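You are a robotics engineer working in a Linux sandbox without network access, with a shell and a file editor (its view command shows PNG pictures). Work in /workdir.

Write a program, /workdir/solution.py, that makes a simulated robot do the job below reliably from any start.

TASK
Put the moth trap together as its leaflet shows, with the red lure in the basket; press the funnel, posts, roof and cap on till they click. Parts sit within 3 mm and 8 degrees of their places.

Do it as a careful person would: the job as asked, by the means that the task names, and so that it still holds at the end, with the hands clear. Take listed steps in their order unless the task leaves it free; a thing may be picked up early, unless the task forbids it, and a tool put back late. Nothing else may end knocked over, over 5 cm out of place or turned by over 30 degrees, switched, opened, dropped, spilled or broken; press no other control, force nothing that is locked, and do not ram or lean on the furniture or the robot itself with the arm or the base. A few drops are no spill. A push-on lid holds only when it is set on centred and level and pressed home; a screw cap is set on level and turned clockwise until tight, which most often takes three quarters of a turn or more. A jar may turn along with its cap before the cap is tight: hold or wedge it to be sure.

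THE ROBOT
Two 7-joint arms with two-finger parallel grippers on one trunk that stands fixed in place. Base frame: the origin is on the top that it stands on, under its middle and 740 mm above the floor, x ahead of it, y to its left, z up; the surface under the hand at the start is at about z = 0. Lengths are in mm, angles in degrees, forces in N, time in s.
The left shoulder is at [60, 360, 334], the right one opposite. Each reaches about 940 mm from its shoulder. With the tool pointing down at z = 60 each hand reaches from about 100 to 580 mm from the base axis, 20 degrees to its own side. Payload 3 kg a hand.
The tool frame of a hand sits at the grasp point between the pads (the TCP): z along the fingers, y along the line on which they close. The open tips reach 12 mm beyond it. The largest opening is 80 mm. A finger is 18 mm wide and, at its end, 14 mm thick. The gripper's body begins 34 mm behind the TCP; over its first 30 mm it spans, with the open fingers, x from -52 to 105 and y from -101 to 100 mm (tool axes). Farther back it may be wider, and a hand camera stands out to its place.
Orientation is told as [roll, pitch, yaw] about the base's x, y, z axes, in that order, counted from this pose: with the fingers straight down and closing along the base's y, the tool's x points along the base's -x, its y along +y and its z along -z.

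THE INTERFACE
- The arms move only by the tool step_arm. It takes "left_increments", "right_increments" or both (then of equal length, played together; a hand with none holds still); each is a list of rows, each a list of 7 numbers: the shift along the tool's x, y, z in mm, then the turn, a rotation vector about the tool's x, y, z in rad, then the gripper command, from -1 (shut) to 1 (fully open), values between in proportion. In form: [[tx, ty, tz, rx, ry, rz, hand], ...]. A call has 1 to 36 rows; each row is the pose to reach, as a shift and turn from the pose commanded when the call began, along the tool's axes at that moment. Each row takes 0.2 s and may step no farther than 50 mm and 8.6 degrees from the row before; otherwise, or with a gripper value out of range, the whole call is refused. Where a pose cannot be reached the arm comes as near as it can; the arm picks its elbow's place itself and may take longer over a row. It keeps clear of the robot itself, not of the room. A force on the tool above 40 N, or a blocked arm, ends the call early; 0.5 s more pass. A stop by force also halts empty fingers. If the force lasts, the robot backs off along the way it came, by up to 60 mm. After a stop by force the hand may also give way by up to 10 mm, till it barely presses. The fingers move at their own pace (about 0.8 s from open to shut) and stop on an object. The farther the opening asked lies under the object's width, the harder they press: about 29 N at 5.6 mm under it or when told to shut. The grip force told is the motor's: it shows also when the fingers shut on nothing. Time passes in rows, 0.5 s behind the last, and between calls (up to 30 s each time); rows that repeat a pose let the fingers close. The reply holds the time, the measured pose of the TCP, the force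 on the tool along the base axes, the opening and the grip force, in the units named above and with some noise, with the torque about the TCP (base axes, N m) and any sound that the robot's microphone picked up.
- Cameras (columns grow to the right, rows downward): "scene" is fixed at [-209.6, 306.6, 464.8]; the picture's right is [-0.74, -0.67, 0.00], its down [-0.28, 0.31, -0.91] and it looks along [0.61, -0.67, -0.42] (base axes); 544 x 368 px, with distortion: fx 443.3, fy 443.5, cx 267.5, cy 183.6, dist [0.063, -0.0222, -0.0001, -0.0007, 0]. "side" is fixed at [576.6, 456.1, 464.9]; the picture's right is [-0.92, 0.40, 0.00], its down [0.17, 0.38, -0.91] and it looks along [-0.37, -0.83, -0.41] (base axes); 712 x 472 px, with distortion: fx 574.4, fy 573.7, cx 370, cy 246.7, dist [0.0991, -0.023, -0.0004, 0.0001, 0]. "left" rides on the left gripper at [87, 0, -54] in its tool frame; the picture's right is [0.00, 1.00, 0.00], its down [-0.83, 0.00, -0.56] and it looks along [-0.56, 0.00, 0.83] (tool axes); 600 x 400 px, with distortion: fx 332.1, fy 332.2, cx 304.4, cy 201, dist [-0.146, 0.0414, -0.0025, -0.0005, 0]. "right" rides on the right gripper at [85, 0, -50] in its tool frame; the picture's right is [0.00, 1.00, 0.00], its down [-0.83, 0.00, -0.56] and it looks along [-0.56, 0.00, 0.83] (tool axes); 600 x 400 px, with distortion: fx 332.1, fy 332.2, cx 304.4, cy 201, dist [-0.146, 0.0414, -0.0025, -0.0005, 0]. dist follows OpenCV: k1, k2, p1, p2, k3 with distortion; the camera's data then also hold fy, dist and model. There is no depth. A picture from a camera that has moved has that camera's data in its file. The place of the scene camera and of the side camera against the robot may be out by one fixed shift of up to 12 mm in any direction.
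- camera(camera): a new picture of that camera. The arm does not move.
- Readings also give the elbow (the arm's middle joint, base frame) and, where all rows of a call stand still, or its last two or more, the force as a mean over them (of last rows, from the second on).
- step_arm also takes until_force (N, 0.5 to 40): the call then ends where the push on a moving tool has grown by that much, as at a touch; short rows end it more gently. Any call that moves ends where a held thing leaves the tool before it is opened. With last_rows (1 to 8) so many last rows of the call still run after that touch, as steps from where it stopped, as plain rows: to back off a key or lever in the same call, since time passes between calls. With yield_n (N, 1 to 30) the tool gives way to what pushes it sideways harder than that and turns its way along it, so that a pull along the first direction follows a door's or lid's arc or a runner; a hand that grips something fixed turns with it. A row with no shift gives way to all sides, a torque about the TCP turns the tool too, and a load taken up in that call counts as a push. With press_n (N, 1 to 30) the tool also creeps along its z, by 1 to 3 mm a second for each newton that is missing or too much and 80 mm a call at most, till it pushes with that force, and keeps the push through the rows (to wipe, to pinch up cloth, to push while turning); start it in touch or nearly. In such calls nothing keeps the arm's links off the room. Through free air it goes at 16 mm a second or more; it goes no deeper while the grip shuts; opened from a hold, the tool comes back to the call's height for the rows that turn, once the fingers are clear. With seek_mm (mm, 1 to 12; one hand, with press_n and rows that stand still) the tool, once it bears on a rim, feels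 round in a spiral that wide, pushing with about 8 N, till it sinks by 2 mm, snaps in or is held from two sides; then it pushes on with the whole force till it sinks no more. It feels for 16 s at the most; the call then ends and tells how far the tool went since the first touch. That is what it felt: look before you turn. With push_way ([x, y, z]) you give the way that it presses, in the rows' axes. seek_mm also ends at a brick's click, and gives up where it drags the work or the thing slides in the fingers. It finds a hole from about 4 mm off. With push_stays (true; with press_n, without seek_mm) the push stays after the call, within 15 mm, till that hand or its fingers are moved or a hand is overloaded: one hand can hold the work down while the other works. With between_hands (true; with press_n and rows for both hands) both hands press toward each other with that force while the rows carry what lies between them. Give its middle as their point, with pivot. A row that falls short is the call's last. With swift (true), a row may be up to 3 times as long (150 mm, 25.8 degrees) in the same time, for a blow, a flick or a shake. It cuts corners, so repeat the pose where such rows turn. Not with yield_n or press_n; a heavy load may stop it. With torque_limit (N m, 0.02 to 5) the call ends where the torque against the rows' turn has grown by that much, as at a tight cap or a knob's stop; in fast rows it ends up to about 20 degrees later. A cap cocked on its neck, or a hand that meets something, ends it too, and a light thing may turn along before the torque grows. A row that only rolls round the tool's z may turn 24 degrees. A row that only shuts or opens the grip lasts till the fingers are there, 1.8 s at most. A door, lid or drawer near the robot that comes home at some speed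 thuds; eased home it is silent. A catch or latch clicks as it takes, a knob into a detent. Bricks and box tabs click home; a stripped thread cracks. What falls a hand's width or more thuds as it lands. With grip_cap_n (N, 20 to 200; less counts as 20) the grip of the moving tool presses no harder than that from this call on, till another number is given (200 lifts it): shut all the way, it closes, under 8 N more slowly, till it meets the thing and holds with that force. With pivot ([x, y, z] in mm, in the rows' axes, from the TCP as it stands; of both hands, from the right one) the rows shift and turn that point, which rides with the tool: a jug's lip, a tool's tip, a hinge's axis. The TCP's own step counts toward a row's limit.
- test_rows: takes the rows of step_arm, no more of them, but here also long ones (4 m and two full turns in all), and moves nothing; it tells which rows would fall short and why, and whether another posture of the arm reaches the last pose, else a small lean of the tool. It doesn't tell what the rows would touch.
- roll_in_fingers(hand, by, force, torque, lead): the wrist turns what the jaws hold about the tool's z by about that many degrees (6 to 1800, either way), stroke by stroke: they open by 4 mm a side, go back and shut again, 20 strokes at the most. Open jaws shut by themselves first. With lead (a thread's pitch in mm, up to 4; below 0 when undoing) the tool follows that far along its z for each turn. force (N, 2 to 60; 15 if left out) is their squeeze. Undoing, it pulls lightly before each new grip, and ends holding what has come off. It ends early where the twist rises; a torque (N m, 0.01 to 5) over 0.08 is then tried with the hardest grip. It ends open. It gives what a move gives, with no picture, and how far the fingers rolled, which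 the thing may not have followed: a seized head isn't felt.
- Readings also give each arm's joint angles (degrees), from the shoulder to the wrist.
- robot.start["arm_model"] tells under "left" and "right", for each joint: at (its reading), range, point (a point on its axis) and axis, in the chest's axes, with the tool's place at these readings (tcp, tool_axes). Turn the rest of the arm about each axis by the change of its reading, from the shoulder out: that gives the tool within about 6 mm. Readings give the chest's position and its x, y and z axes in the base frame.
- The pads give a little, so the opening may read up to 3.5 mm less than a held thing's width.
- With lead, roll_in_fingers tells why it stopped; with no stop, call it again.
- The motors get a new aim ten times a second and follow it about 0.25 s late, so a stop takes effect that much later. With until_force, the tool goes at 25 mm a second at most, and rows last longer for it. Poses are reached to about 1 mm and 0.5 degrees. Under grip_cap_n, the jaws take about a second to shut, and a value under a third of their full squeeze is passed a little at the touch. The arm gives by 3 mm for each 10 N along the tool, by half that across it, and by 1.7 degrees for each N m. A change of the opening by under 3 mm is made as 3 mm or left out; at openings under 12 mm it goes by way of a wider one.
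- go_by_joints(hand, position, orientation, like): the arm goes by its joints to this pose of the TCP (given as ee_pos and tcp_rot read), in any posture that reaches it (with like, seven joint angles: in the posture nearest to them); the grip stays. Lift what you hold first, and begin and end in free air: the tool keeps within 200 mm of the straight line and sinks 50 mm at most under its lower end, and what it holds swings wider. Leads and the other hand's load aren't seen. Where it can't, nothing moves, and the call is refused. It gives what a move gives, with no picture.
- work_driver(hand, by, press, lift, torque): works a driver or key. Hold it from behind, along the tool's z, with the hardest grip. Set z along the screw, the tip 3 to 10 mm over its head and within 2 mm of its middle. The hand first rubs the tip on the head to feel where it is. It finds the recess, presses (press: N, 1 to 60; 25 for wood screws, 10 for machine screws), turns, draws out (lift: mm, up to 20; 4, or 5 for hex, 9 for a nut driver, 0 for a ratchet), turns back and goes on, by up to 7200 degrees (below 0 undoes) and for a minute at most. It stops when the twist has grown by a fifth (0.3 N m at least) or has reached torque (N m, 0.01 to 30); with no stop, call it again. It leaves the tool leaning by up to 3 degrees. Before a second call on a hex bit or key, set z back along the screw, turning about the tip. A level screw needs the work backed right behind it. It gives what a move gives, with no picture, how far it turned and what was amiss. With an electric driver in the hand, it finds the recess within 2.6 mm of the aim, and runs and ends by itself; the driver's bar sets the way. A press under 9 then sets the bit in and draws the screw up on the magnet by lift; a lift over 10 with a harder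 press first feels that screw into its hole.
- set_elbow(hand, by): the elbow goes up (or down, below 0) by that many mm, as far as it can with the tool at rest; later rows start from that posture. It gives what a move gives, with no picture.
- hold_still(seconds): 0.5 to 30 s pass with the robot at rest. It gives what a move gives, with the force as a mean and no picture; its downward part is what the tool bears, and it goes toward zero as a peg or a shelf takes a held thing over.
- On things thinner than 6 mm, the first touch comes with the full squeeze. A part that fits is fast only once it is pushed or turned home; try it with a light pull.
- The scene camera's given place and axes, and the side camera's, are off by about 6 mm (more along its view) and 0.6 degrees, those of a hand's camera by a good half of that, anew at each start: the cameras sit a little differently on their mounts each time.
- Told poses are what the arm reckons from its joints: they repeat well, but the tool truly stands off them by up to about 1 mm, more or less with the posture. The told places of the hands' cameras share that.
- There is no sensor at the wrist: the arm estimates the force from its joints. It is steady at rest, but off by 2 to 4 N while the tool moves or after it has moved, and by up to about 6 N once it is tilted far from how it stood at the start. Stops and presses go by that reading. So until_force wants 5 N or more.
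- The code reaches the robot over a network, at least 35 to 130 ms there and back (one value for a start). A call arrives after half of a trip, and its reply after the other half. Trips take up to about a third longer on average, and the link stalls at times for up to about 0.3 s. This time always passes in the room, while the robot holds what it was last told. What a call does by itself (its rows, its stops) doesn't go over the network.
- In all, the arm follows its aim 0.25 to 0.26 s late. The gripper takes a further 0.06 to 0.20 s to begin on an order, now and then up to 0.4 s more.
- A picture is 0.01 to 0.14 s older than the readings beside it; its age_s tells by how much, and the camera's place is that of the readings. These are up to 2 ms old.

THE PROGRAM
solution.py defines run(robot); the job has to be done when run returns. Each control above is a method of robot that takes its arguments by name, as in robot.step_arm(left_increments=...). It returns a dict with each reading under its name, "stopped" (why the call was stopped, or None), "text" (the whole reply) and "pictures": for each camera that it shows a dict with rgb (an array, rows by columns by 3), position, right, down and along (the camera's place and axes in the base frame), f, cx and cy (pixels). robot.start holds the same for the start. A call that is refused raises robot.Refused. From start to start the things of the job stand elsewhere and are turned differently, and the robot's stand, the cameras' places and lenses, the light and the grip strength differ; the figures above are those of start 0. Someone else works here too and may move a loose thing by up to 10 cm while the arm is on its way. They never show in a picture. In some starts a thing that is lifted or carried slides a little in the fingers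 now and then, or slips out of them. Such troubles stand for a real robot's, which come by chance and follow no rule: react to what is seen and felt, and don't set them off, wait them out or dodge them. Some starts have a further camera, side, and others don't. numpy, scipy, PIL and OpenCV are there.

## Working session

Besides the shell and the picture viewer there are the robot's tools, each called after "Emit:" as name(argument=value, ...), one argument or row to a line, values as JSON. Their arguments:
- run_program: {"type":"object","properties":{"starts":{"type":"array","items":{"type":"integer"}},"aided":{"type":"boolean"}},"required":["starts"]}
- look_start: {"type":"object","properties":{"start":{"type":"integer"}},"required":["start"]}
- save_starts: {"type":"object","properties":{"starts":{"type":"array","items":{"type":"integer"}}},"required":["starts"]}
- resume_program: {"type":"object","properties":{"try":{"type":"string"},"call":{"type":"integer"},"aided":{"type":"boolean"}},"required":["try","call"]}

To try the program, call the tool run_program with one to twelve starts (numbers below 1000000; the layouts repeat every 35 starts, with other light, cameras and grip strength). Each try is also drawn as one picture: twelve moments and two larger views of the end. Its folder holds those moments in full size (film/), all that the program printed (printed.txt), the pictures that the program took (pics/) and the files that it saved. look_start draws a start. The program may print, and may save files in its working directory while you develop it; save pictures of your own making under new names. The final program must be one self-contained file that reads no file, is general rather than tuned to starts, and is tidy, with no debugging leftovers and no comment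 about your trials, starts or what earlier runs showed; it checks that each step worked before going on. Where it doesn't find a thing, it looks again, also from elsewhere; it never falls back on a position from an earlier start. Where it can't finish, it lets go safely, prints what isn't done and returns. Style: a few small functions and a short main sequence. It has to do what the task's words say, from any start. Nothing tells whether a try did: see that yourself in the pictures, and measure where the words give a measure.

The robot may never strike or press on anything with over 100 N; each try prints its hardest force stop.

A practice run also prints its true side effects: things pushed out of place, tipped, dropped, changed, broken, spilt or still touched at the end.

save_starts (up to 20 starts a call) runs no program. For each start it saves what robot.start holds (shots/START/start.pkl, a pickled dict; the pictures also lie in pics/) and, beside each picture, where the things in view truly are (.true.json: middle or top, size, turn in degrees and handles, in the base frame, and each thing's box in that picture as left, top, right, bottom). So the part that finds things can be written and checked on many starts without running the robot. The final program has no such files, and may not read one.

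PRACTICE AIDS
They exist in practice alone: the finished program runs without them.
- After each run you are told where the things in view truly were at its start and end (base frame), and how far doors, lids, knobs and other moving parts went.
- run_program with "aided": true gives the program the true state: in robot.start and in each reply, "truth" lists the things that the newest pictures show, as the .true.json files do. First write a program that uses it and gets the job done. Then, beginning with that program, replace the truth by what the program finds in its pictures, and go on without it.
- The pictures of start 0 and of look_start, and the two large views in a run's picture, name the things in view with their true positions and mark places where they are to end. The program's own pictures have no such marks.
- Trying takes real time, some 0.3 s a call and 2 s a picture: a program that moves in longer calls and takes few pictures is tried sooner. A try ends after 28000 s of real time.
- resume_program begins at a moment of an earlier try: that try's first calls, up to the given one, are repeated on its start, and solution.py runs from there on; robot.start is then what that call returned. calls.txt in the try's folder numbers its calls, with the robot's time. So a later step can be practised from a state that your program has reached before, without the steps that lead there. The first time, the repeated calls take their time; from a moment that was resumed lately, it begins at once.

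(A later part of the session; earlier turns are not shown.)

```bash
        """Stands the held part on the table at a pose, turned as suits the arm."""
        arm = self.arm
        goals = [pose @ frame(turn=spin(2, turn)) @ np.linalg.inv(self.hold) for turn in ALL_ROUND]
        index, q = arm.choose([(goal, 0) for goal in goals], HOVER, (arm.opening + 20, self.obstacles()))
        arm.travel(q)
        seat = goals[index] @ self.hold
        self.see_held(self.look())
        arm.step(raised(seat @ np.linalg.inv(self.hold), -3), pace=4, until_force=6)
        self.let_go()

    def free_space(self, places):
        """By how much each place has more room than building the trap there needs."""
        room, (x, y, _) = self.arm.room, np.moveaxis(places, -1, 0)
        reach = np.hypot(x - SHOULDER[0], y - SHOULDER[1])
        spare = [reach - 340, 620 - reach, room.leaflet - 85 - x, y - room.wall - 150, np.hypot(x, y) - 210, 200 - y]
        spare += [np.hypot(x - cx, y - cy) - max(125, radius + 75) for cx, cy, radius, _ in self.obstacles(self.parts[0])]
        for lowest, need in ((0, 70), (70, 120)):
            clutter = np.r_[COARSE[room.heights > lowest], [(0, 1e4, 0)]]
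            spare.append(np.linalg.norm(places[..., None, :2] - clutter[:, :2], axis=-1).min(-1) - need)
        return np.min(spare, 0)

    def stand_bucket(self, bucket):
        """Sees to it that the bucket stands where there is room to build."""
        for _ in range(3):
            if bucket.pose is None:
                bucket.pose = self.search(bucket, bucket.rests())
            spare, here = self.free_space(COARSE), self.free_space(bucket.pose[:3, 3])
            LOG("spare here", round(here), "best", round(spare.max()))  #dev
            if here > min(0, spare.max() - 20):
                break
            place = COARSE.reshape(-1, 3)[np.argmax(spare.clip(None, 30) - 0.02 * np.linalg.norm(COARSE - bucket.pose[:3, 3], axis=2))]
            self.take(bucket)
            self.set_down(frame(place))
            pose, quality = self.match(self.look(), bucket, upright(raised(bucket.pose, -bucket.pose[2, 3])), 4)
            bucket.pose = pose if quality > SURE else None
        bucket.mounted = True
        self.set_trap(bucket.pose)

    def bring(self, part):
        """Carries the held part over its place; gives the turn against the trap in which it is to go on."""
        arm, turns = self.arm, (0, 180) if part.shape is ROOF else ALL_ROUND
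        for _ in range(4):
            goals = [self.trap @ part.seat @ frame(turn=spin(2, turn)) @ np.linalg.inv(self.hold) for turn in turns]
            aside = frame((-max(0, part.shape.radius - 20), 0, 0))
            rise = part.rim - part.seat[2, 3] + 40
            index, _ = arm.choose([(raised(goal, rise - 38), 0) for goal in goals], 38)
            arm.travel(arm.choose([(raised(goals[index], rise) @ aside, 0)])[1])
            view = self.look()
            self.see_held(view)
            if self.see_trap(view, 4) is not None:
                return turns[index]
            top = [built for built in self.built() if built.shape.radius > 50][-1]
            self.set_trap(self.search(top, [top.seat]))
        raise Trouble("the trap is not to be made out")

    def insert(self, part):
        """Lowers the held part onto its place until it has gone in."""
        arm, turn = self.arm, frame(turn=spin(2, self.bring(part)))
        entry, seen = part.rim - part.seat[2, 3], self.trap
        stop = part.rim - part.tips + 2 if part.shape is LURE else part.seat[2, 3] - 3

        def goal(foot, shift=(0, 0)):
            place = carry(seen, part.seat[:3, 3] + (0, 0, foot - part.seat[2, 3]))
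            return frame(place, (self.trap @ turn)[:3, :3]) @ np.linalg.inv(self.hold) @ frame((*shift, 0))

        arm.step(goal(part.rim + 22))
        for shift in ((0, 0), (0, 0), (1.4, 0), (-1.4, 0), (0, 1.4), (0, -1.4), (2.8, 0), (-2.8, 0)):
            for gap in (12, 5):
                arm.step(goal(part.rim + gap, shift), pace=6)
                view = self.look()
                self.see_held(view)
                fresh = self.see_trap(view, 1)
                seen = seen if fresh is None else fresh
            LOG("   off", six(np.linalg.inv(goal(part.rim + 5)) @ arm.pose))  #dev
            arm.step(goal(stop, shift), pace=3, until_force=6)
            LOG("   foot", self.foot(), "tight", part.tight)  #dev
            if self.foot() < max(part.tight, stop) + 3.5 and self.push_in(part):
                part.seat = part.seat @ turn
                return
            arm.step(raised(arm.pose, part.rim + 12 - self.foot()), pace=6)
        raise Trouble("the %s does not go in" % part.name)

    def foot(self):
        return (self.arm.pose @ self.hold)[2, 3]

    def push_in(self, part):
        """Presses the held part down; tells whether it has gone in."""
        if part.shape in (FUNNEL, LURE):
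            return True
        for force in (15, 22, 30, 30, 30):
            before, part.clicked = self.foot(), self.arm.press(force)
            LOG("   pressed", force, self.foot(), "seat", part.seat[2, 3])  #dev
            if part.clicked or before - self.foot() < 0.5 and (force == 30 or not part.clicks and self.foot() < part.seat[2, 3] + 2):
                break
        return self.foot() < part.rim - 4

    def press_on_top(self, part):
        """Presses a part that sits in its place down with the fingertips."""
        arm, wide = self.arm, part.shape is FUNNEL
        top = 29.9 if wide else part.shape.height
        arm.open_to(80 if wide else 8 if part.shape is ROOF else 0)
        yaws = [yaw + skew for yaw in (0, 180) for skew in (-30, 0, 30)] if wide else ALL_ROUND
        goals = [tool_pose((0, 0, top + 12), yaw) for yaw in yaws]
        index, q = arm.choose([(part.pose @ goal, 0) for goal in goals], HOVER)
        arm.travel(q)
        if self.see_trap(self.look(), 2) is None:
            raise Trouble("the trap is not where it was")
        arm.step(raised(part.pose @ goals[index], -3), pace=4, until_force=6)
        part.clicked = any(arm.press(force) for force in (20, 30, 30))
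        self.rise(arm.pose)

    def seated(self, part):
        """Whether a picture shows the part in its place."""
        view = self.look()
        if part.shape is LURE:
            return True
        pose = self.see_trap(view, 2)
        if pose is None:
            return False
        found, quality = fit(view, [(part.shape, np.eye(4))], pose @ part.seat, (0.5, 0.5, 3, 2, 2, 0.5), self.hiding(view, part))
        LOG("   seated", round(float(quality), 2), six(np.linalg.inv(pose @ part.seat) @ found))  #dev
        return quality > SURE and abs(found[2, 3] - (pose @ part.seat)[2, 3]) < 2 and tilt_of(found) < 4

    def mount_part(self, part):
        """Fetches a part and puts it on the trap."""
        part.clicked = False
        self.take(part)
        self.insert(part)
        self.let_go()
        part.mounted = True
        if part.shape is FUNNEL:
            self.trap, part.seat = self.trap @ frame(turn=part.seat[:3, :3]), frame(part.seat[:3, 3])
        self.set_trap(self.trap)
        for _ in range(2):
            if self.seated(part) and (part.clicked or not part.clicks):
                return
            self.press_on_top(part)
        if not (self.seated(part) and (part.clicked or not part.clicks)):
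            raise Trouble("the %s is not home" % part.name)

    def persist(self, step, part):
        """Does a step, and begins it anew if the part gets out of the fingers."""
        for _ in range(5):
            try:
                return step(part)
            except Lost as why:
                print("Again, as", why)
                self.held, self.arm.load = None, []
                self.arm.open_to(part.width + 22)
                if self.arm.pose[2, 3] < 100:
                    self.rise(part.pose @ frame((0, 0, part.tips + 12)))
        raise Trouble("the %s does not stay in the fingers" % part.name)

    def stand_back(self):
        """Puts down what is still held and takes the hand away."""
        if self.held:
            self.set_down(upright(self.held.pose))
        self.arm.travel(self.arm.choose([(tool_pose(*outlook), 0) for outlook in OUTLOOKS])[1])


SURE = 0.27


def upright(pose):
    return frame(pose[:3, 3], spin(2, yaw_of(pose)))


def colour_share(view, grey, shape, colour, pose, hiding):
    """How much of a body at this pose has its colour in the view, where seven tenths count as all."""
    if colour == "white":
        colour = "neutral"
    points = np.random.default_rng(0).uniform((-1, -1, 0), 1, (3000, 3)) * (shape.radius, shape.radius, shape.height)
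    points = carry(pose, points[shape.holds(points)][:150])
    pixels = np.int32(view.project(points[view.shows(points, [(Fingers(view.opening), view.tool), *hiding])]))
    return min(1, likeness(view, grey, colour)[pixels[:, 1], pixels[:, 0]].sum() / (0.7 * len(pixels) + 1))


def run(robot):
    bench = Bench(robot)
    WATCH(bench)  #dev
    try:
        park_left_arm(robot)
        bench.survey()
        bench.persist(bench.stand_bucket, bench.parts[0])
        for part in bench.parts[1:]:
            LOG("=====", part.name)  #dev
            bench.persist(bench.mount_part, part)
        print("The trap is together.")
    except Trouble as why:
        print("Not done:", why, "- not mounted:", ", ".join(part.name for part in bench.parts if not part.mounted))
    try:
        bench.stand_back()
    except Trouble as why:
        print("Not clear of the work:", why)
E
sed -i 's|"white": np.minimum(neutral, 0.4 + light / 1.3),|"neutral": neutral, "white": np.minimum(neutral, 0.4 + light / 1.3),|' dev/p4.py
cat > dev/devhooks.py <<'E'


import pickle, sys, time
np.set_printoptions(suppress=True,precision=1,linewidth=200)
NPIC=[0]; T0=time.time()
def six(T): return np.r_[T[:3,3],np.degrees(Rotation.from_matrix(T[:3,:3]).as_rotvec())]
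def callers(n):
    f=sys._getframe(n); names=[]
    while f and len(names)<3 and f.f_code.co_name!='<module>':
        if f.f_code.co_name[0]!='<': names.append(f.f_code.co_name)
        f=f.f_back
    return '<'.join(names)
def TRACE(arm,r):
    ex=[l for l in r['text'].split('\n') if not l.startswith(('clock','left','right_','right joints','chest','truth','head','stops so far'))]
    ex=['TOUCH' if 'changed by as much' in l else l[:150] for l in ex]
    LOG('  %6.1f'%r['clock'],callers(3),arm.pose[:3,3].round(1),np.array(r['right_tcp_rot']).round(1),'F',np.array(r['right_contact_force']),'o',arm.opening,'g',r['right_grip_force'],arm.q.round().astype(int),*ex)
def LOG(*a):
    with open('log.txt','a') as f: print(*a,file=f)
TNAME={'bucket':'trap bucket','funnel':'trap funnel','roof':'trap roof','basket':'lure basket','red lure':'red lure','first post':'roof post','second post':'roof post','cap':'basket cap'}
def WATCH(bench):
    real=bench.robot
    class Proxy:
        def __getattr__(self,k): return getattr(real,k)
        def camera(self,camera):
            r=real.camera(camera=camera); p=r['pictures'][camera]; arm=bench.arm
            state=[(q.name,q.pose,q.mounted,q.seat) for q in bench.parts]
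            with open('pics.pkl','ab') as f: pickle.dump(dict(p,tag=callers(3),tool=arm.pose.copy(),truth=r.get('truth'),opening=arm.opening,q=arm.q,mount=bench.mount,told=bench.told_mount,grey=bench.grey,state=state,held=bench.held and bench.held.name,hold=bench.hold,trap=bench.trap,room=(arm.room.wall,arm.room.leaflet)),f)
            note=[]
            for q in bench.parts:
                pose=camera_pose(p)@np.linalg.inv(bench.told_mount)@bench.hold if q is bench.held else q.pose
                ts=[t for t in r.get('truth') or [] if t['name']==TNAME[q.name]]
                if pose is None or not ts: continue
                c=carry(pose,(0,0,q.shape.height/2+.4)); t=min(ts,key=lambda t:np.linalg.norm(c-t['centre'])); d=np.array(t['centre'])-c
                if q is bench.held or (np.linalg.norm(d)>6 or t['tilt']>1) and (len(ts)>1 or q.shape is not POST): note.append('%s%s d=%s tilt %s/%.0f'%('HELD ' if q is bench.held else '',q.name,d@arm.pose[:3,:3] if q is bench.held else d,t['tilt'],tilt_of(pose)))
            LOG('     pic',NPIC[0],'t%.0f'%(time.time()-T0),*note); NPIC[0]+=1
            return r
    bench.robot=Proxy()
E
cat > dev/build.sh <<'E'
cd /workdir; cat dev/p1.py dev/p2.py dev/p3.py dev/p4.py dev/p5.py dev/devhooks.py > solution.py; python3 -m py_compile solution.py
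E
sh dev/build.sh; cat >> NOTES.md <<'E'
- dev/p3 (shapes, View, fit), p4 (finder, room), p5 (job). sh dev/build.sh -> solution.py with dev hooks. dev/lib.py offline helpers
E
sed -i "s/for _f in ('p1','p2','p3','p4'):/LOG=print\nfor _f in ('p1','p2','p3','p4','p5'):/" dev/lib.py
cat > dev/t9.py <<'E'
from lib import *
import lib
lib.TRACE=lambda *a:None
lines=[]; lib.LOG=lambda *a:lines.append(a)
TN={'bucket':'trap bucket','funnel':'trap funnel','roof':'trap roof','basket':'lure basket','red lure':'red lure','first post':'roof post','second post':'roof post','cap':'basket cap'}
import pickle
for d in sorted(glob.glob('runs/007*')):
    P=load(d); M=getmount(P); t0=time.time(); lines.clear()
    class R: start=pickle.load(open('shots/0/start.pkl','rb'))
    b=Bench(R); b.mount=b.told_mount=M; V=[mkview(p,M) for p in P]; it=iter(V); b.look_from=lambda *a:next(it); b.arm.open_to=lambda w:None
    b.survey(); out=[]
    for q in b.parts:
        ts=[t for p in P for t in p['truth'] if t['name']==TN[q.name]]
        if q.pose is None: out.append(q.name+' MISSING'); continue
        t=min(ts,key=lambda t:np.hypot(*(q.pose[:2,3]-t['centre'][:2]))); l=[l for l in lines if l[0]=='   spot' and l[1]==q.name][0][2]; qs=sorted(l)[::-1]; other=[x[0] for x in qs if np.hypot(x[1]-qs[0][1],x[2]-qs[0][2])>15]
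        out.append('%s %.0f%s %.2f/%.2f'%(q.name[:3],np.hypot(*(q.pose[:2,3]-t['centre'][:2])),' y%.0f'%((yaw_of(q.pose)-t['yaw']+90)%180-90) if len(q.shape.outlines)>1 else '',qs[0][0],max(other,default=0)))
    sp=b.free_space(COARSE); print(d[9:],' | '.join(out),'spare',round(b.free_space(b.parts[0].pose[:3,3])),round(sp.max()),round(time.time()-t0))
E
python3 dev/t9.py
```

```text
start14 buc 2 0.64/0.20 | fun 2 y0 0.39/0.00 | fir 4 0.42/0.42 | sec 2 0.42/0.17 | roof MISSING | bas 1 0.39/0.29 | red 2 0.74/0.00 | cap 1 0.57/0.12 spare -94 26 9
start2 buc 1 0.64/0.00 | fun 2 y-0 0.41/0.02 | fir 2 0.39/0.25 | second post MISSING | roo 2 y-3 0.27/0.14 | bas 2 0.40/0.34 | red 1 0.76/0.00 | cap 3 0.54/0.13 spare -48 16 10
start29 buc 3 0.64/0.21 | fun 5 y-0 0.39/0.18 | fir 4 0.43/0.37 | sec 4 0.37/0.25 | roof MISSING | bas 5 0.39/0.27 | red 6 0.75/0.00 | cap 4 0.57/0.16 spare -66 13 10
start32 buc 2 0.59/0.00 | fun 2 y0 0.40/0.15 | fir 1 0.31/0.31 | sec 1 0.31/0.24 | roof MISSING | bas 3 0.39/0.30 | red 2 0.71/0.00 | cap 4 0.55/0.00 spare -17 16 10
start40 buc 2 0.68/0.18 | fun 2 y-0 0.41/0.01 | fir 1 0.44/0.42 | sec 1 0.42/0.00 | roo 2 y0 0.30/0.16 | bas 1 0.39/0.33 | red 2 0.77/0.11 | cap 3 0.56/0.11 spare -20 29 12
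start58 buc 2 0.68/0.24 | fun 2 y0 0.44/0.23 | fir 2 0.45/0.38 | sec 2 0.38/0.00 | roo 3 y1 0.29/0.14 | bas 2 0.40/0.27 | red 3 0.76/0.00 | cap 4 0.53/0.14 spare -142 24 11
start61 buc 1 0.67/0.21 | fun 0 y0 0.40/0.02 | fir 2 0.40/0.37 | sec 2 0.37/0.00 | roo 2 y0 0.34/0.15 | bas 1 0.38/0.27 | red 0 0.78/0.00 | cap 1 0.58/0.09 spare -133 26 10
start68 buc 1 0.64/0.19 | fun 2 y0 0.48/0.11 | fir 2 0.44/0.40 | sec 1 0.40/0.00 | roo 2 y0 0.27/0.13 | bas 2 0.38/0.27 | red 3 0.76/0.00 | cap 2 0.55/0.14 spare -23 32 11
start77 buc 3 0.65/0.15 | fun 3 y-0 0.47/0.12 | fir 4 0.40/0.33 | sec 4 0.33/0.22 | roof MISSING | bas 4 0.40/0.27 | red 5 0.77/0.00 | cap 5 0.54/0.17 spare -109 15 10
start86 buc 1 0.66/0.19 | fun 1 y-0 0.42/0.19 | fir 2 0.48/0.39 | sec 1 0.39/0.00 | roo 1 y-4 0.28/0.12 | bas 1 0.38/0.28 | red 1 0.73/0.00 | cap 2 0.54/0.09 spare -7 24 11
start9 buc 2 0.66/0.22 | fun 3 y0 0.41/0.13 | fir 4 0.45/0.43 | sec 1 0.43/0.27 | roo 2 y-1 0.28/0.13 | bas 4 0.41/0.28 | red 2 0.80/0.00 | cap 2 0.55/0.12 spare -160 24 12
start97 buc 3 0.64/0.18 | fun 3 y-0 0.39/0.06 | fir 2 0.44/0.40 | sec 1 0.40/0.00 | roo 4 y-0 0.29/0.14 | bas 3 0.37/0.28 | red 1 0.76/0.00 | cap 2 0.53/0.06 spare -57 22 11
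```

```bash
cd /workdir; ls; wc -l dev/p*.py dev/devhooks.py
```

```text
__pycache__
dev
pics
runs
shots
solution.py
start0
truth_all.txt
v
  161 dev/p1.py
  155 dev/p2.py
  172 dev/p3.py
   89 dev/p4.py
  453 dev/p5.py
   37 dev/devhooks.py
 1067 total
```

```bash
cd /workdir; cat dev/p1.py dev/p2.py
```

```text
"""Puts the moth trap together with the right arm, guided by its hand camera and its sense of force.

Lengths are in mm and angles in degrees. A pose is a 4 x 4 matrix in the base frame.
"""
import cv2
import numpy as np
from scipy.ndimage import distance_transform_edt
from scipy.sparse.csgraph import dijkstra
from scipy.spatial.transform import Rotation


class Trouble(Exception):
    """A step did not work."""


class Lost(Trouble):
    """The held part is no longer in the fingers."""


# ---------------------------------------------------------------- poses and kinematics

def spin(axis, angle):
    """Rotation matrices about axis 0, 1 or 2, for one angle or an array of them."""
    angle = np.radians(angle)
    i, j = (axis + 1) % 3, (axis + 2) % 3
    m = np.zeros(np.shape(angle) + (3, 3))
    m[..., axis, axis] = 1
    m[..., i, i] = m[..., j, j] = np.cos(angle)
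    m[..., j, i], m[..., i, j] = np.sin(angle), -np.sin(angle)
    return m


def frame(place=(0, 0, 0), turn=np.eye(3)):
    pose = np.eye(4)
    pose[:3, :3], pose[:3, 3] = turn, place
    return pose


def carry(pose, points):
    return np.asarray(points) @ pose[:3, :3].T + pose[:3, 3]


def raised(pose, height):
    return frame((0, 0, height)) @ pose


def tilt_of(pose):
    return np.degrees(np.arccos(np.clip(pose[2, 2], -1, 1)))


def yaw_of(pose):
    return np.degrees(np.arctan2(pose[1, 0], pose[0, 0]))


DOWN = np.diag([-1.0, 1.0, -1.0])


def tool_pose(place, yaw=0, pitch=0, roll=0):
    return frame(place, spin(2, yaw) @ spin(1, pitch) @ spin(0, roll) @ DOWN)


SHOULDER = np.array([60.0, -360.0, 334.0])
UPPER_ARM, FOREARM, HAND = np.array([82.5, 0, 316]), np.array([-82.5, 0, 384]), np.array([-88.0, 0, 207])
LIMITS = np.array([[-164, -99, -164, 6, -164, -33, -209], [164, 99, 164, 174, 164, 179, 119]])


def links(q):
    """(origin, axes) of the seven links at joint angles q; the last is the tool."""
    axes = [spin(2, q[..., 0])]
    for joint in range(1, 7):
        axes.append(axes[-1] @ spin(2 - joint % 2, q[..., joint]))
    elbow = SHOULDER + axes[2] @ UPPER_ARM
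    wrist = elbow + axes[3] @ FOREARM
    shoulder = np.broadcast_to(SHOULDER, elbow.shape)
    return list(zip((shoulder, shoulder, elbow, elbow, wrist, wrist, wrist + axes[5] @ HAND), axes))


def slack(q):
    """How far the joints are from their nearest limit."""
    return np.minimum(q - LIMITS[0], LIMITS[1] - q).min(-1)


def postures(pose, step=3.0):
    """The joint angles that reach a tool pose, for every step of the last joint."""
    q7 = np.tile(np.arange(LIMITS[0, 6], LIMITS[1, 6], step), 2)
    link6 = pose[:3, :3] @ spin(2, -q7)
    reach = pose[:3, 3] - link6 @ HAND - SHOULDER
    a, b = np.linalg.norm(UPPER_ARM), np.linalg.norm(FOREARM)
    with np.errstate(invalid="ignore"):
        bend = np.arccos(((reach ** 2).sum(1) - a * a - b * b) / (2 * a * b))
        q4 = np.degrees(bend + np.arccos(UPPER_ARM @ FOREARM / (a * b)))
        in4, in6 = spin(1, -q4) @ UPPER_ARM + FOREARM, np.einsum("nji,nj->ni", link6, reach)
        q5 = np.degrees(np.arcsin(-in6[:, 1] / in4[:, 0]))
    q5[len(q5) // 2:] = -q5[len(q5) // 2:] % 360 - 180
    q6 = np.arctan2(np.cos(np.radians(q5)) * in4[:, 0], in4[:, 2]) - np.arctan2(in6[:, 0], in6[:, 2])
    q6 = (np.degrees(q6) + 90) % 360 - 90
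    m = link6 @ spin(1, -q6) @ spin(2, -q5) @ spin(1, -q4)
    q = np.concatenate([np.c_[np.degrees(np.arctan2(s * m[:, 1, 2], s * m[:, 0, 2])),
                              np.degrees(s * np.arccos(m[:, 2, 2].clip(-1, 1))),
                              np.degrees(np.arctan2(s * m[:, 2, 1], -s * m[:, 2, 0])), q4, q5, q6, q7]
                        for s in (1, -1)])
    return q[slack(q) > 1]


# ---------------------------------------------------------------- keeping clear

# Balls (x, y, z, radius) that cover each link, in its own axes.
LINK_BALLS = [
    [(0, -70, 0, 60), (0, -25, -40, 58), (0, 0, -120, 58), (0, 0, -170, 58)],
    [(0, 70, 0, 60), (0, 25, 40, 58), (0, 0, 120, 58), (0, 0, 180, 58)],
    [(-82, 0, -70, 56), (0, 55, 0, 56)],
    [(0, -55, 0, 56), (-82, 0, 80, 58)],
    [(0, 0, -220, 58), (0, 45, -175, 50), (0, 82, -120, 34), (0, 90, -70, 36), (0, 80, 0, 52)],
    [(0, 0, 0, 52), (-45, 0, 0, 50), (-88, 0, -30, 50), (-88, 0, 25, 48)],
    [(0, 0, -130, 46), (0, -65, -122, 28), (87, 0, -58, 24), (50, 0, -78, 14), (-36, 0, -66, 22)]
    + [(0, y, z, r) for y in range(-80, 81, 32) for z, r in ((-56, 23), (-92, 29))],
]
# Upright cylinders (x, y, radius, top) of the robot's fixed parts: both bases and the mast's foot.
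STAND = [(60, -360, 74, 70), (60, -360, 62, 150), (0, -360, 92, 100), (30, 360, 130, 420), (-10, 0, 62, 100)]
MAST = [(-20 - 0.27 * z, 0, z, 36) for z in range(100, 800, 40)]
LEAFLET_LEAN = 0.5


def finger_balls(opening):
    return [(0, side * (opening / 2 + y), z, r) for side in (-1, 1) for y, z, r in ((7, 3, 9), (10, -12, 12), (14, -26, 13))]


CELL = 3.0
TABLE = np.stack(np.meshgrid(np.arange(-45, 620, CELL), np.arange(-800, 420, CELL), 0.0, indexing="ij"), -1)[:, :, 0]
TABLE_X, TABLE_Y = TABLE[:, 0, 0], TABLE[0, :, 1]
COARSE = TABLE[::3, ::3]


class Room:
    """What the arm keeps clear of: the wall at a y, the leaflet's foot at an x, and heights on the coarse grid."""

    def __init__(self, wall, leaflet, heights):
        self.wall, self.leaflet, self.heights = wall, leaflet, heights
        free = np.arange(0, 400, 3 * CELL) >= heights[..., None]
        free[0, -1, 0] = False
        self.to_clutter = 3 * CELL * (distance_transform_edt(free) - 0.5)

    def clearance(self, q, obstacles, hand_balls, floor=0):
        """The smallest gap between the arm, with these further balls on its hand, and the room or itself."""
        placed = []
        for (origin, axes), balls in zip(links(q), LINK_BALLS[:6] + [LINK_BALLS[6] + hand_balls]):
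            balls = np.array(balls, float)
            centres = origin[:, None] + np.einsum("nij,kj->nki", axes, balls[:, :3])
            placed.append(np.concatenate([centres, np.broadcast_to(balls[:, 3:], centres.shape[:2] + (1,))], 2))
        balls = np.concatenate(placed[2:], 1)
        x, y, z, r = np.moveaxis(balls, 2, 0)
        cells = np.int32((balls[..., :3] - COARSE[0, 0]) / (3 * CELL) + 0.5).clip(0, np.array(self.to_clutter.shape) - 1)
        gaps = [z - floor, y - self.wall, (self.leaflet + LEAFLET_LEAN * z - x) / np.hypot(1, LEAFLET_LEAN),
                self.to_clutter[tuple(np.moveaxis(cells, 2, 0))]]
        for cx, cy, radius, top in STAND + obstacles:
            out, over = np.hypot(x - cx, y - cy) - radius, z - top
            gaps.append(np.hypot(out.clip(0), over.clip(0)) + np.maximum(out, over).clip(None, 0))
        far = np.concatenate(placed[4:], 1)[:, :, None]
        near = np.concatenate(placed[:2] + [np.broadcast_to(MAST, (len(q), len(MAST), 4))], 1)[:, None]
        own = np.linalg.norm(far[..., :3] - near[..., :3], axis=3) - far[..., 3] - near[..., 3]
        return np.minimum((np.min(gaps, 0) - r).min(1), own.min((1, 2)))


JOINT_COST = np.array([1, 1.2, 0.7, 1.2, 0.5, 0.5, 0.2])


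def route(start, goal, clearance, rng, margin=25):
    """Joint waypoints from start to goal along which the arm keeps the margin, save near the two ends."""
    ends = np.array([start, goal])
    end_gaps = clearance(ends) - 2

    def free(q):
        from_ends = np.linalg.norm((q[:, None] - ends) * JOINT_COST, axis=2)
        upright = links(q)[-1][1][:, 2, 2] < max(-0.5, links(ends)[-1][1][:, 2, 2].max() + 0.1)
        return upright & (clearance(q) >= np.minimum(margin, (end_gaps + 0.4 * from_ends).min(1)))

    def passable(a, b):
        return free(np.linspace(a, b, 3 + int(np.abs((b - a) * JOINT_COST).max() / 2))).all()

    if passable(start, goal):
        return [goal]
    share = rng.uniform(-0.3, 1.3, (900, 1)).clip(0, 1)
    nodes = start + share * (goal - start) + rng.normal(size=(900, 7)) * rng.uniform(3, 30, (900, 1))
    nodes = nodes[slack(nodes) > 3]
    nodes = np.concatenate([ends, nodes[free(nodes)][:220]])
    cost = np.linalg.norm((nodes[:, None] - nodes) * JOINT_COST, axis=2) + 8
    cost += cost ** 2 / 400
    checked = set()
    for _ in range(1200):
        length, before = dijkstra(cost, indices=1, return_predecessors=True)
        if np.isinf(length[0]):
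            break
        path = [0]
        while path[-1] != 1:
            path.append(before[path[-1]])
        for i, j in set(zip(path, path[1:])) - checked:
            checked.add((i, j))
            if not passable(nodes[i], nodes[j]):
                cost[i, j] = cost[j, i] = np.inf
                break
        else:
            return list(nodes[path[1:]])
    return None


# ---------------------------------------------------------------- the arm

class Arm:
    """The right arm: where it is, what it carries, and its moves."""

    def __init__(self, robot, obstacles):
        self.robot, self.obstacles, self.rng = robot, obstacles, np.random.default_rng(0)
        self.room = Room(SHOULDER[1] - 170, 460, np.where(COARSE[..., 0] > 200, 160, 0))
        self.load, self.grip, self.heard = [], 1.0, ""
        self.take(robot.start)

    def take(self, reply):
        roll, pitch, yaw = reply["right_tcp_rot"]
        self.pose = tool_pose(reply["right_ee_pos"], yaw, pitch, roll)
        self.q, self.opening = np.array(reply["right_joint angles"]), reply["right_opening"]
        self.stopped = reply["stopped"]
        self.heard += reply["text"]
        TRACE(self, reply)  #dev
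        if self.load and self.grip < -0.99 and ("left the tool" in reply["text"] or self.opening < self.held_width - 4):
            raise Lost("the part slipped out of the fingers")

    def clearance(self, q):
        return self.room.clearance(q, self.obstacles(), finger_balls(self.opening) + self.load)

    def choose(self, options, rise=0, fingers=None):
        """Of (pose, cost) options, the index of the best one, and the joint angles for it raised by rise.

        Fingers is the opening and the obstacles that the fingers have to keep clear of at the pose itself.
        """
        best, obstacles = (-np.inf, None, None), self.obstacles()
        for index, (pose, cost) in sorted(enumerate(options), key=lambda option: option[1][1]):
            if best[0] > 38 - cost:
                break
            low, high = postures(pose), postures(raised(pose, rise))
            if not len(low) or not len(high):
                continue
            high = high[np.abs(low[:, None] - high).sum(2).argmin(1)]
            lean = np.abs(np.sin(np.radians(low[:, 1])) * np.sin(np.radians(low[:, 2])))
            score = (2 * np.minimum(slack(low), slack(high)).clip(0, 8) - 60 * lean - 10 * (np.abs(low[:, 4]) > 90)
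                     - 0.03 * (np.abs(high - self.q) * JOINT_COST).sum(1) - 3 * (np.abs(low - high).max(1) - 30).clip(0) - cost)
            few = np.argsort(-score)[:30]
            gap = np.minimum(self.room.clearance(low[few], obstacles, []), self.clearance(high[few]) + 5)
            if fingers:
                gap = np.minimum(gap, self.room.clearance(low[few], fingers[1], finger_balls(fingers[0]), -50) + 12)
            score = score[few] + gap.clip(None, 25) + 4 * (gap - 12).clip(None, 0) - 1000 * (gap < -5)
            if score.max() > best[0]:
                best = (score.max(), index, high[few[score.argmax()]])
                why = gap[score.argmax()], cost  #dev
        if best[0] < -500:
            raise Trouble("the arm cannot get there without touching something")
        LOG("   choose", round(best[0]), "gap, cost", np.round(why), best[2].round())  #dev
        return best[1:]

    def travel(self, goal):
        """Goes to these joint angles, round whatever is in the way."""
        for margin in (25, 25, 25, 18, 18, 18, 12, 12, 12):
            waypoints = route(self.q, goal, self.clearance, self.rng, margin)
            if waypoints is not None and all(self.swing(q) for q in waypoints):
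                return
        raise Trouble("the arm finds no way there")

    def swing(self, goal):
        pieces = 1 + int(np.abs((goal - self.q) * JOINT_COST).max() / 45)
        for q in np.linspace(self.q, goal, pieces + 1)[1:]:
            place, axes = links(q)[-1]
            angles = Rotation.from_matrix(axes @ DOWN).as_euler("xyz", degrees=True)
            try:
                self.take(self.robot.go_by_joints(hand="right", position=place.tolist(),
                                                  orientation=angles.tolist(), like=q.tolist()))
            except self.robot.Refused as why:
                LOG("   refused", q.round(), why, self.clearance(q[None]))  #dev
                return False
            if self.stopped:
                raise Trouble("the arm was stopped on its way")
            if np.abs((self.q - q) * JOINT_COST).max() > 20:
                LOG("   strayed", q.round())  #dev
                return False
        return True

    def step(self, goal, pace=15, wait=0, **options):
        """Moves the tool straight to a pose, by pace mm a row, and stays for wait rows."""
        change = np.linalg.inv(self.pose) @ goal
        row = np.r_[change[:3, 3], Rotation.from_matrix(change[:3, :3]).as_rotvec()]
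        count = 1 + int(max(np.linalg.norm(row[:3]) / pace, np.degrees(np.linalg.norm(row[3:])) / 6))
        shares = np.r_[np.linspace(0, 1, min(count, 36 - wait) + 1)[1:], np.ones(wait)]
        self.take(self.robot.step_arm(right_increments=[[*(s * row).tolist(), self.grip] for s in shares], **options))

    def miss(self, goal):
        return np.linalg.norm(self.pose[:3, 3] - goal[:3, 3])

    def press(self, force):
        """Pushes straight down for two seconds; tells whether something clicked."""
        self.heard = ""
        self.step(self.pose, wait=10, press_n=force, push_way=(-self.pose[2, :3]).tolist())
        return "snap" in self.heard or "click" in self.heard

    def open_to(self, width):
        self.grip = float(np.clip(width / 40 - 1, -1, 1))
        self.step(self.pose)


def park_left_arm(robot):
    """Lifts the left hand and takes it to its own side."""
    reply = robot.start
    for goal in ([*reply["left_ee_pos"][:2], 450], [400, 380, 480]):
        roll, pitch, yaw = reply["left_tcp_rot"]
        shift = carry(np.linalg.inv(tool_pose(reply["left_ee_pos"], yaw, pitch, roll)), goal)
        shares = np.linspace(0, 1, 2 + int(np.linalg.norm(shift) / 40))[1:]
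        reply = robot.step_arm(left_increments=[[*(share * shift).tolist(), 0, 0, 0, 1] for share in shares])
    if reply["left_ee_pos"][1] < 250:
        raise Trouble("the left arm does not get out of the way")
```

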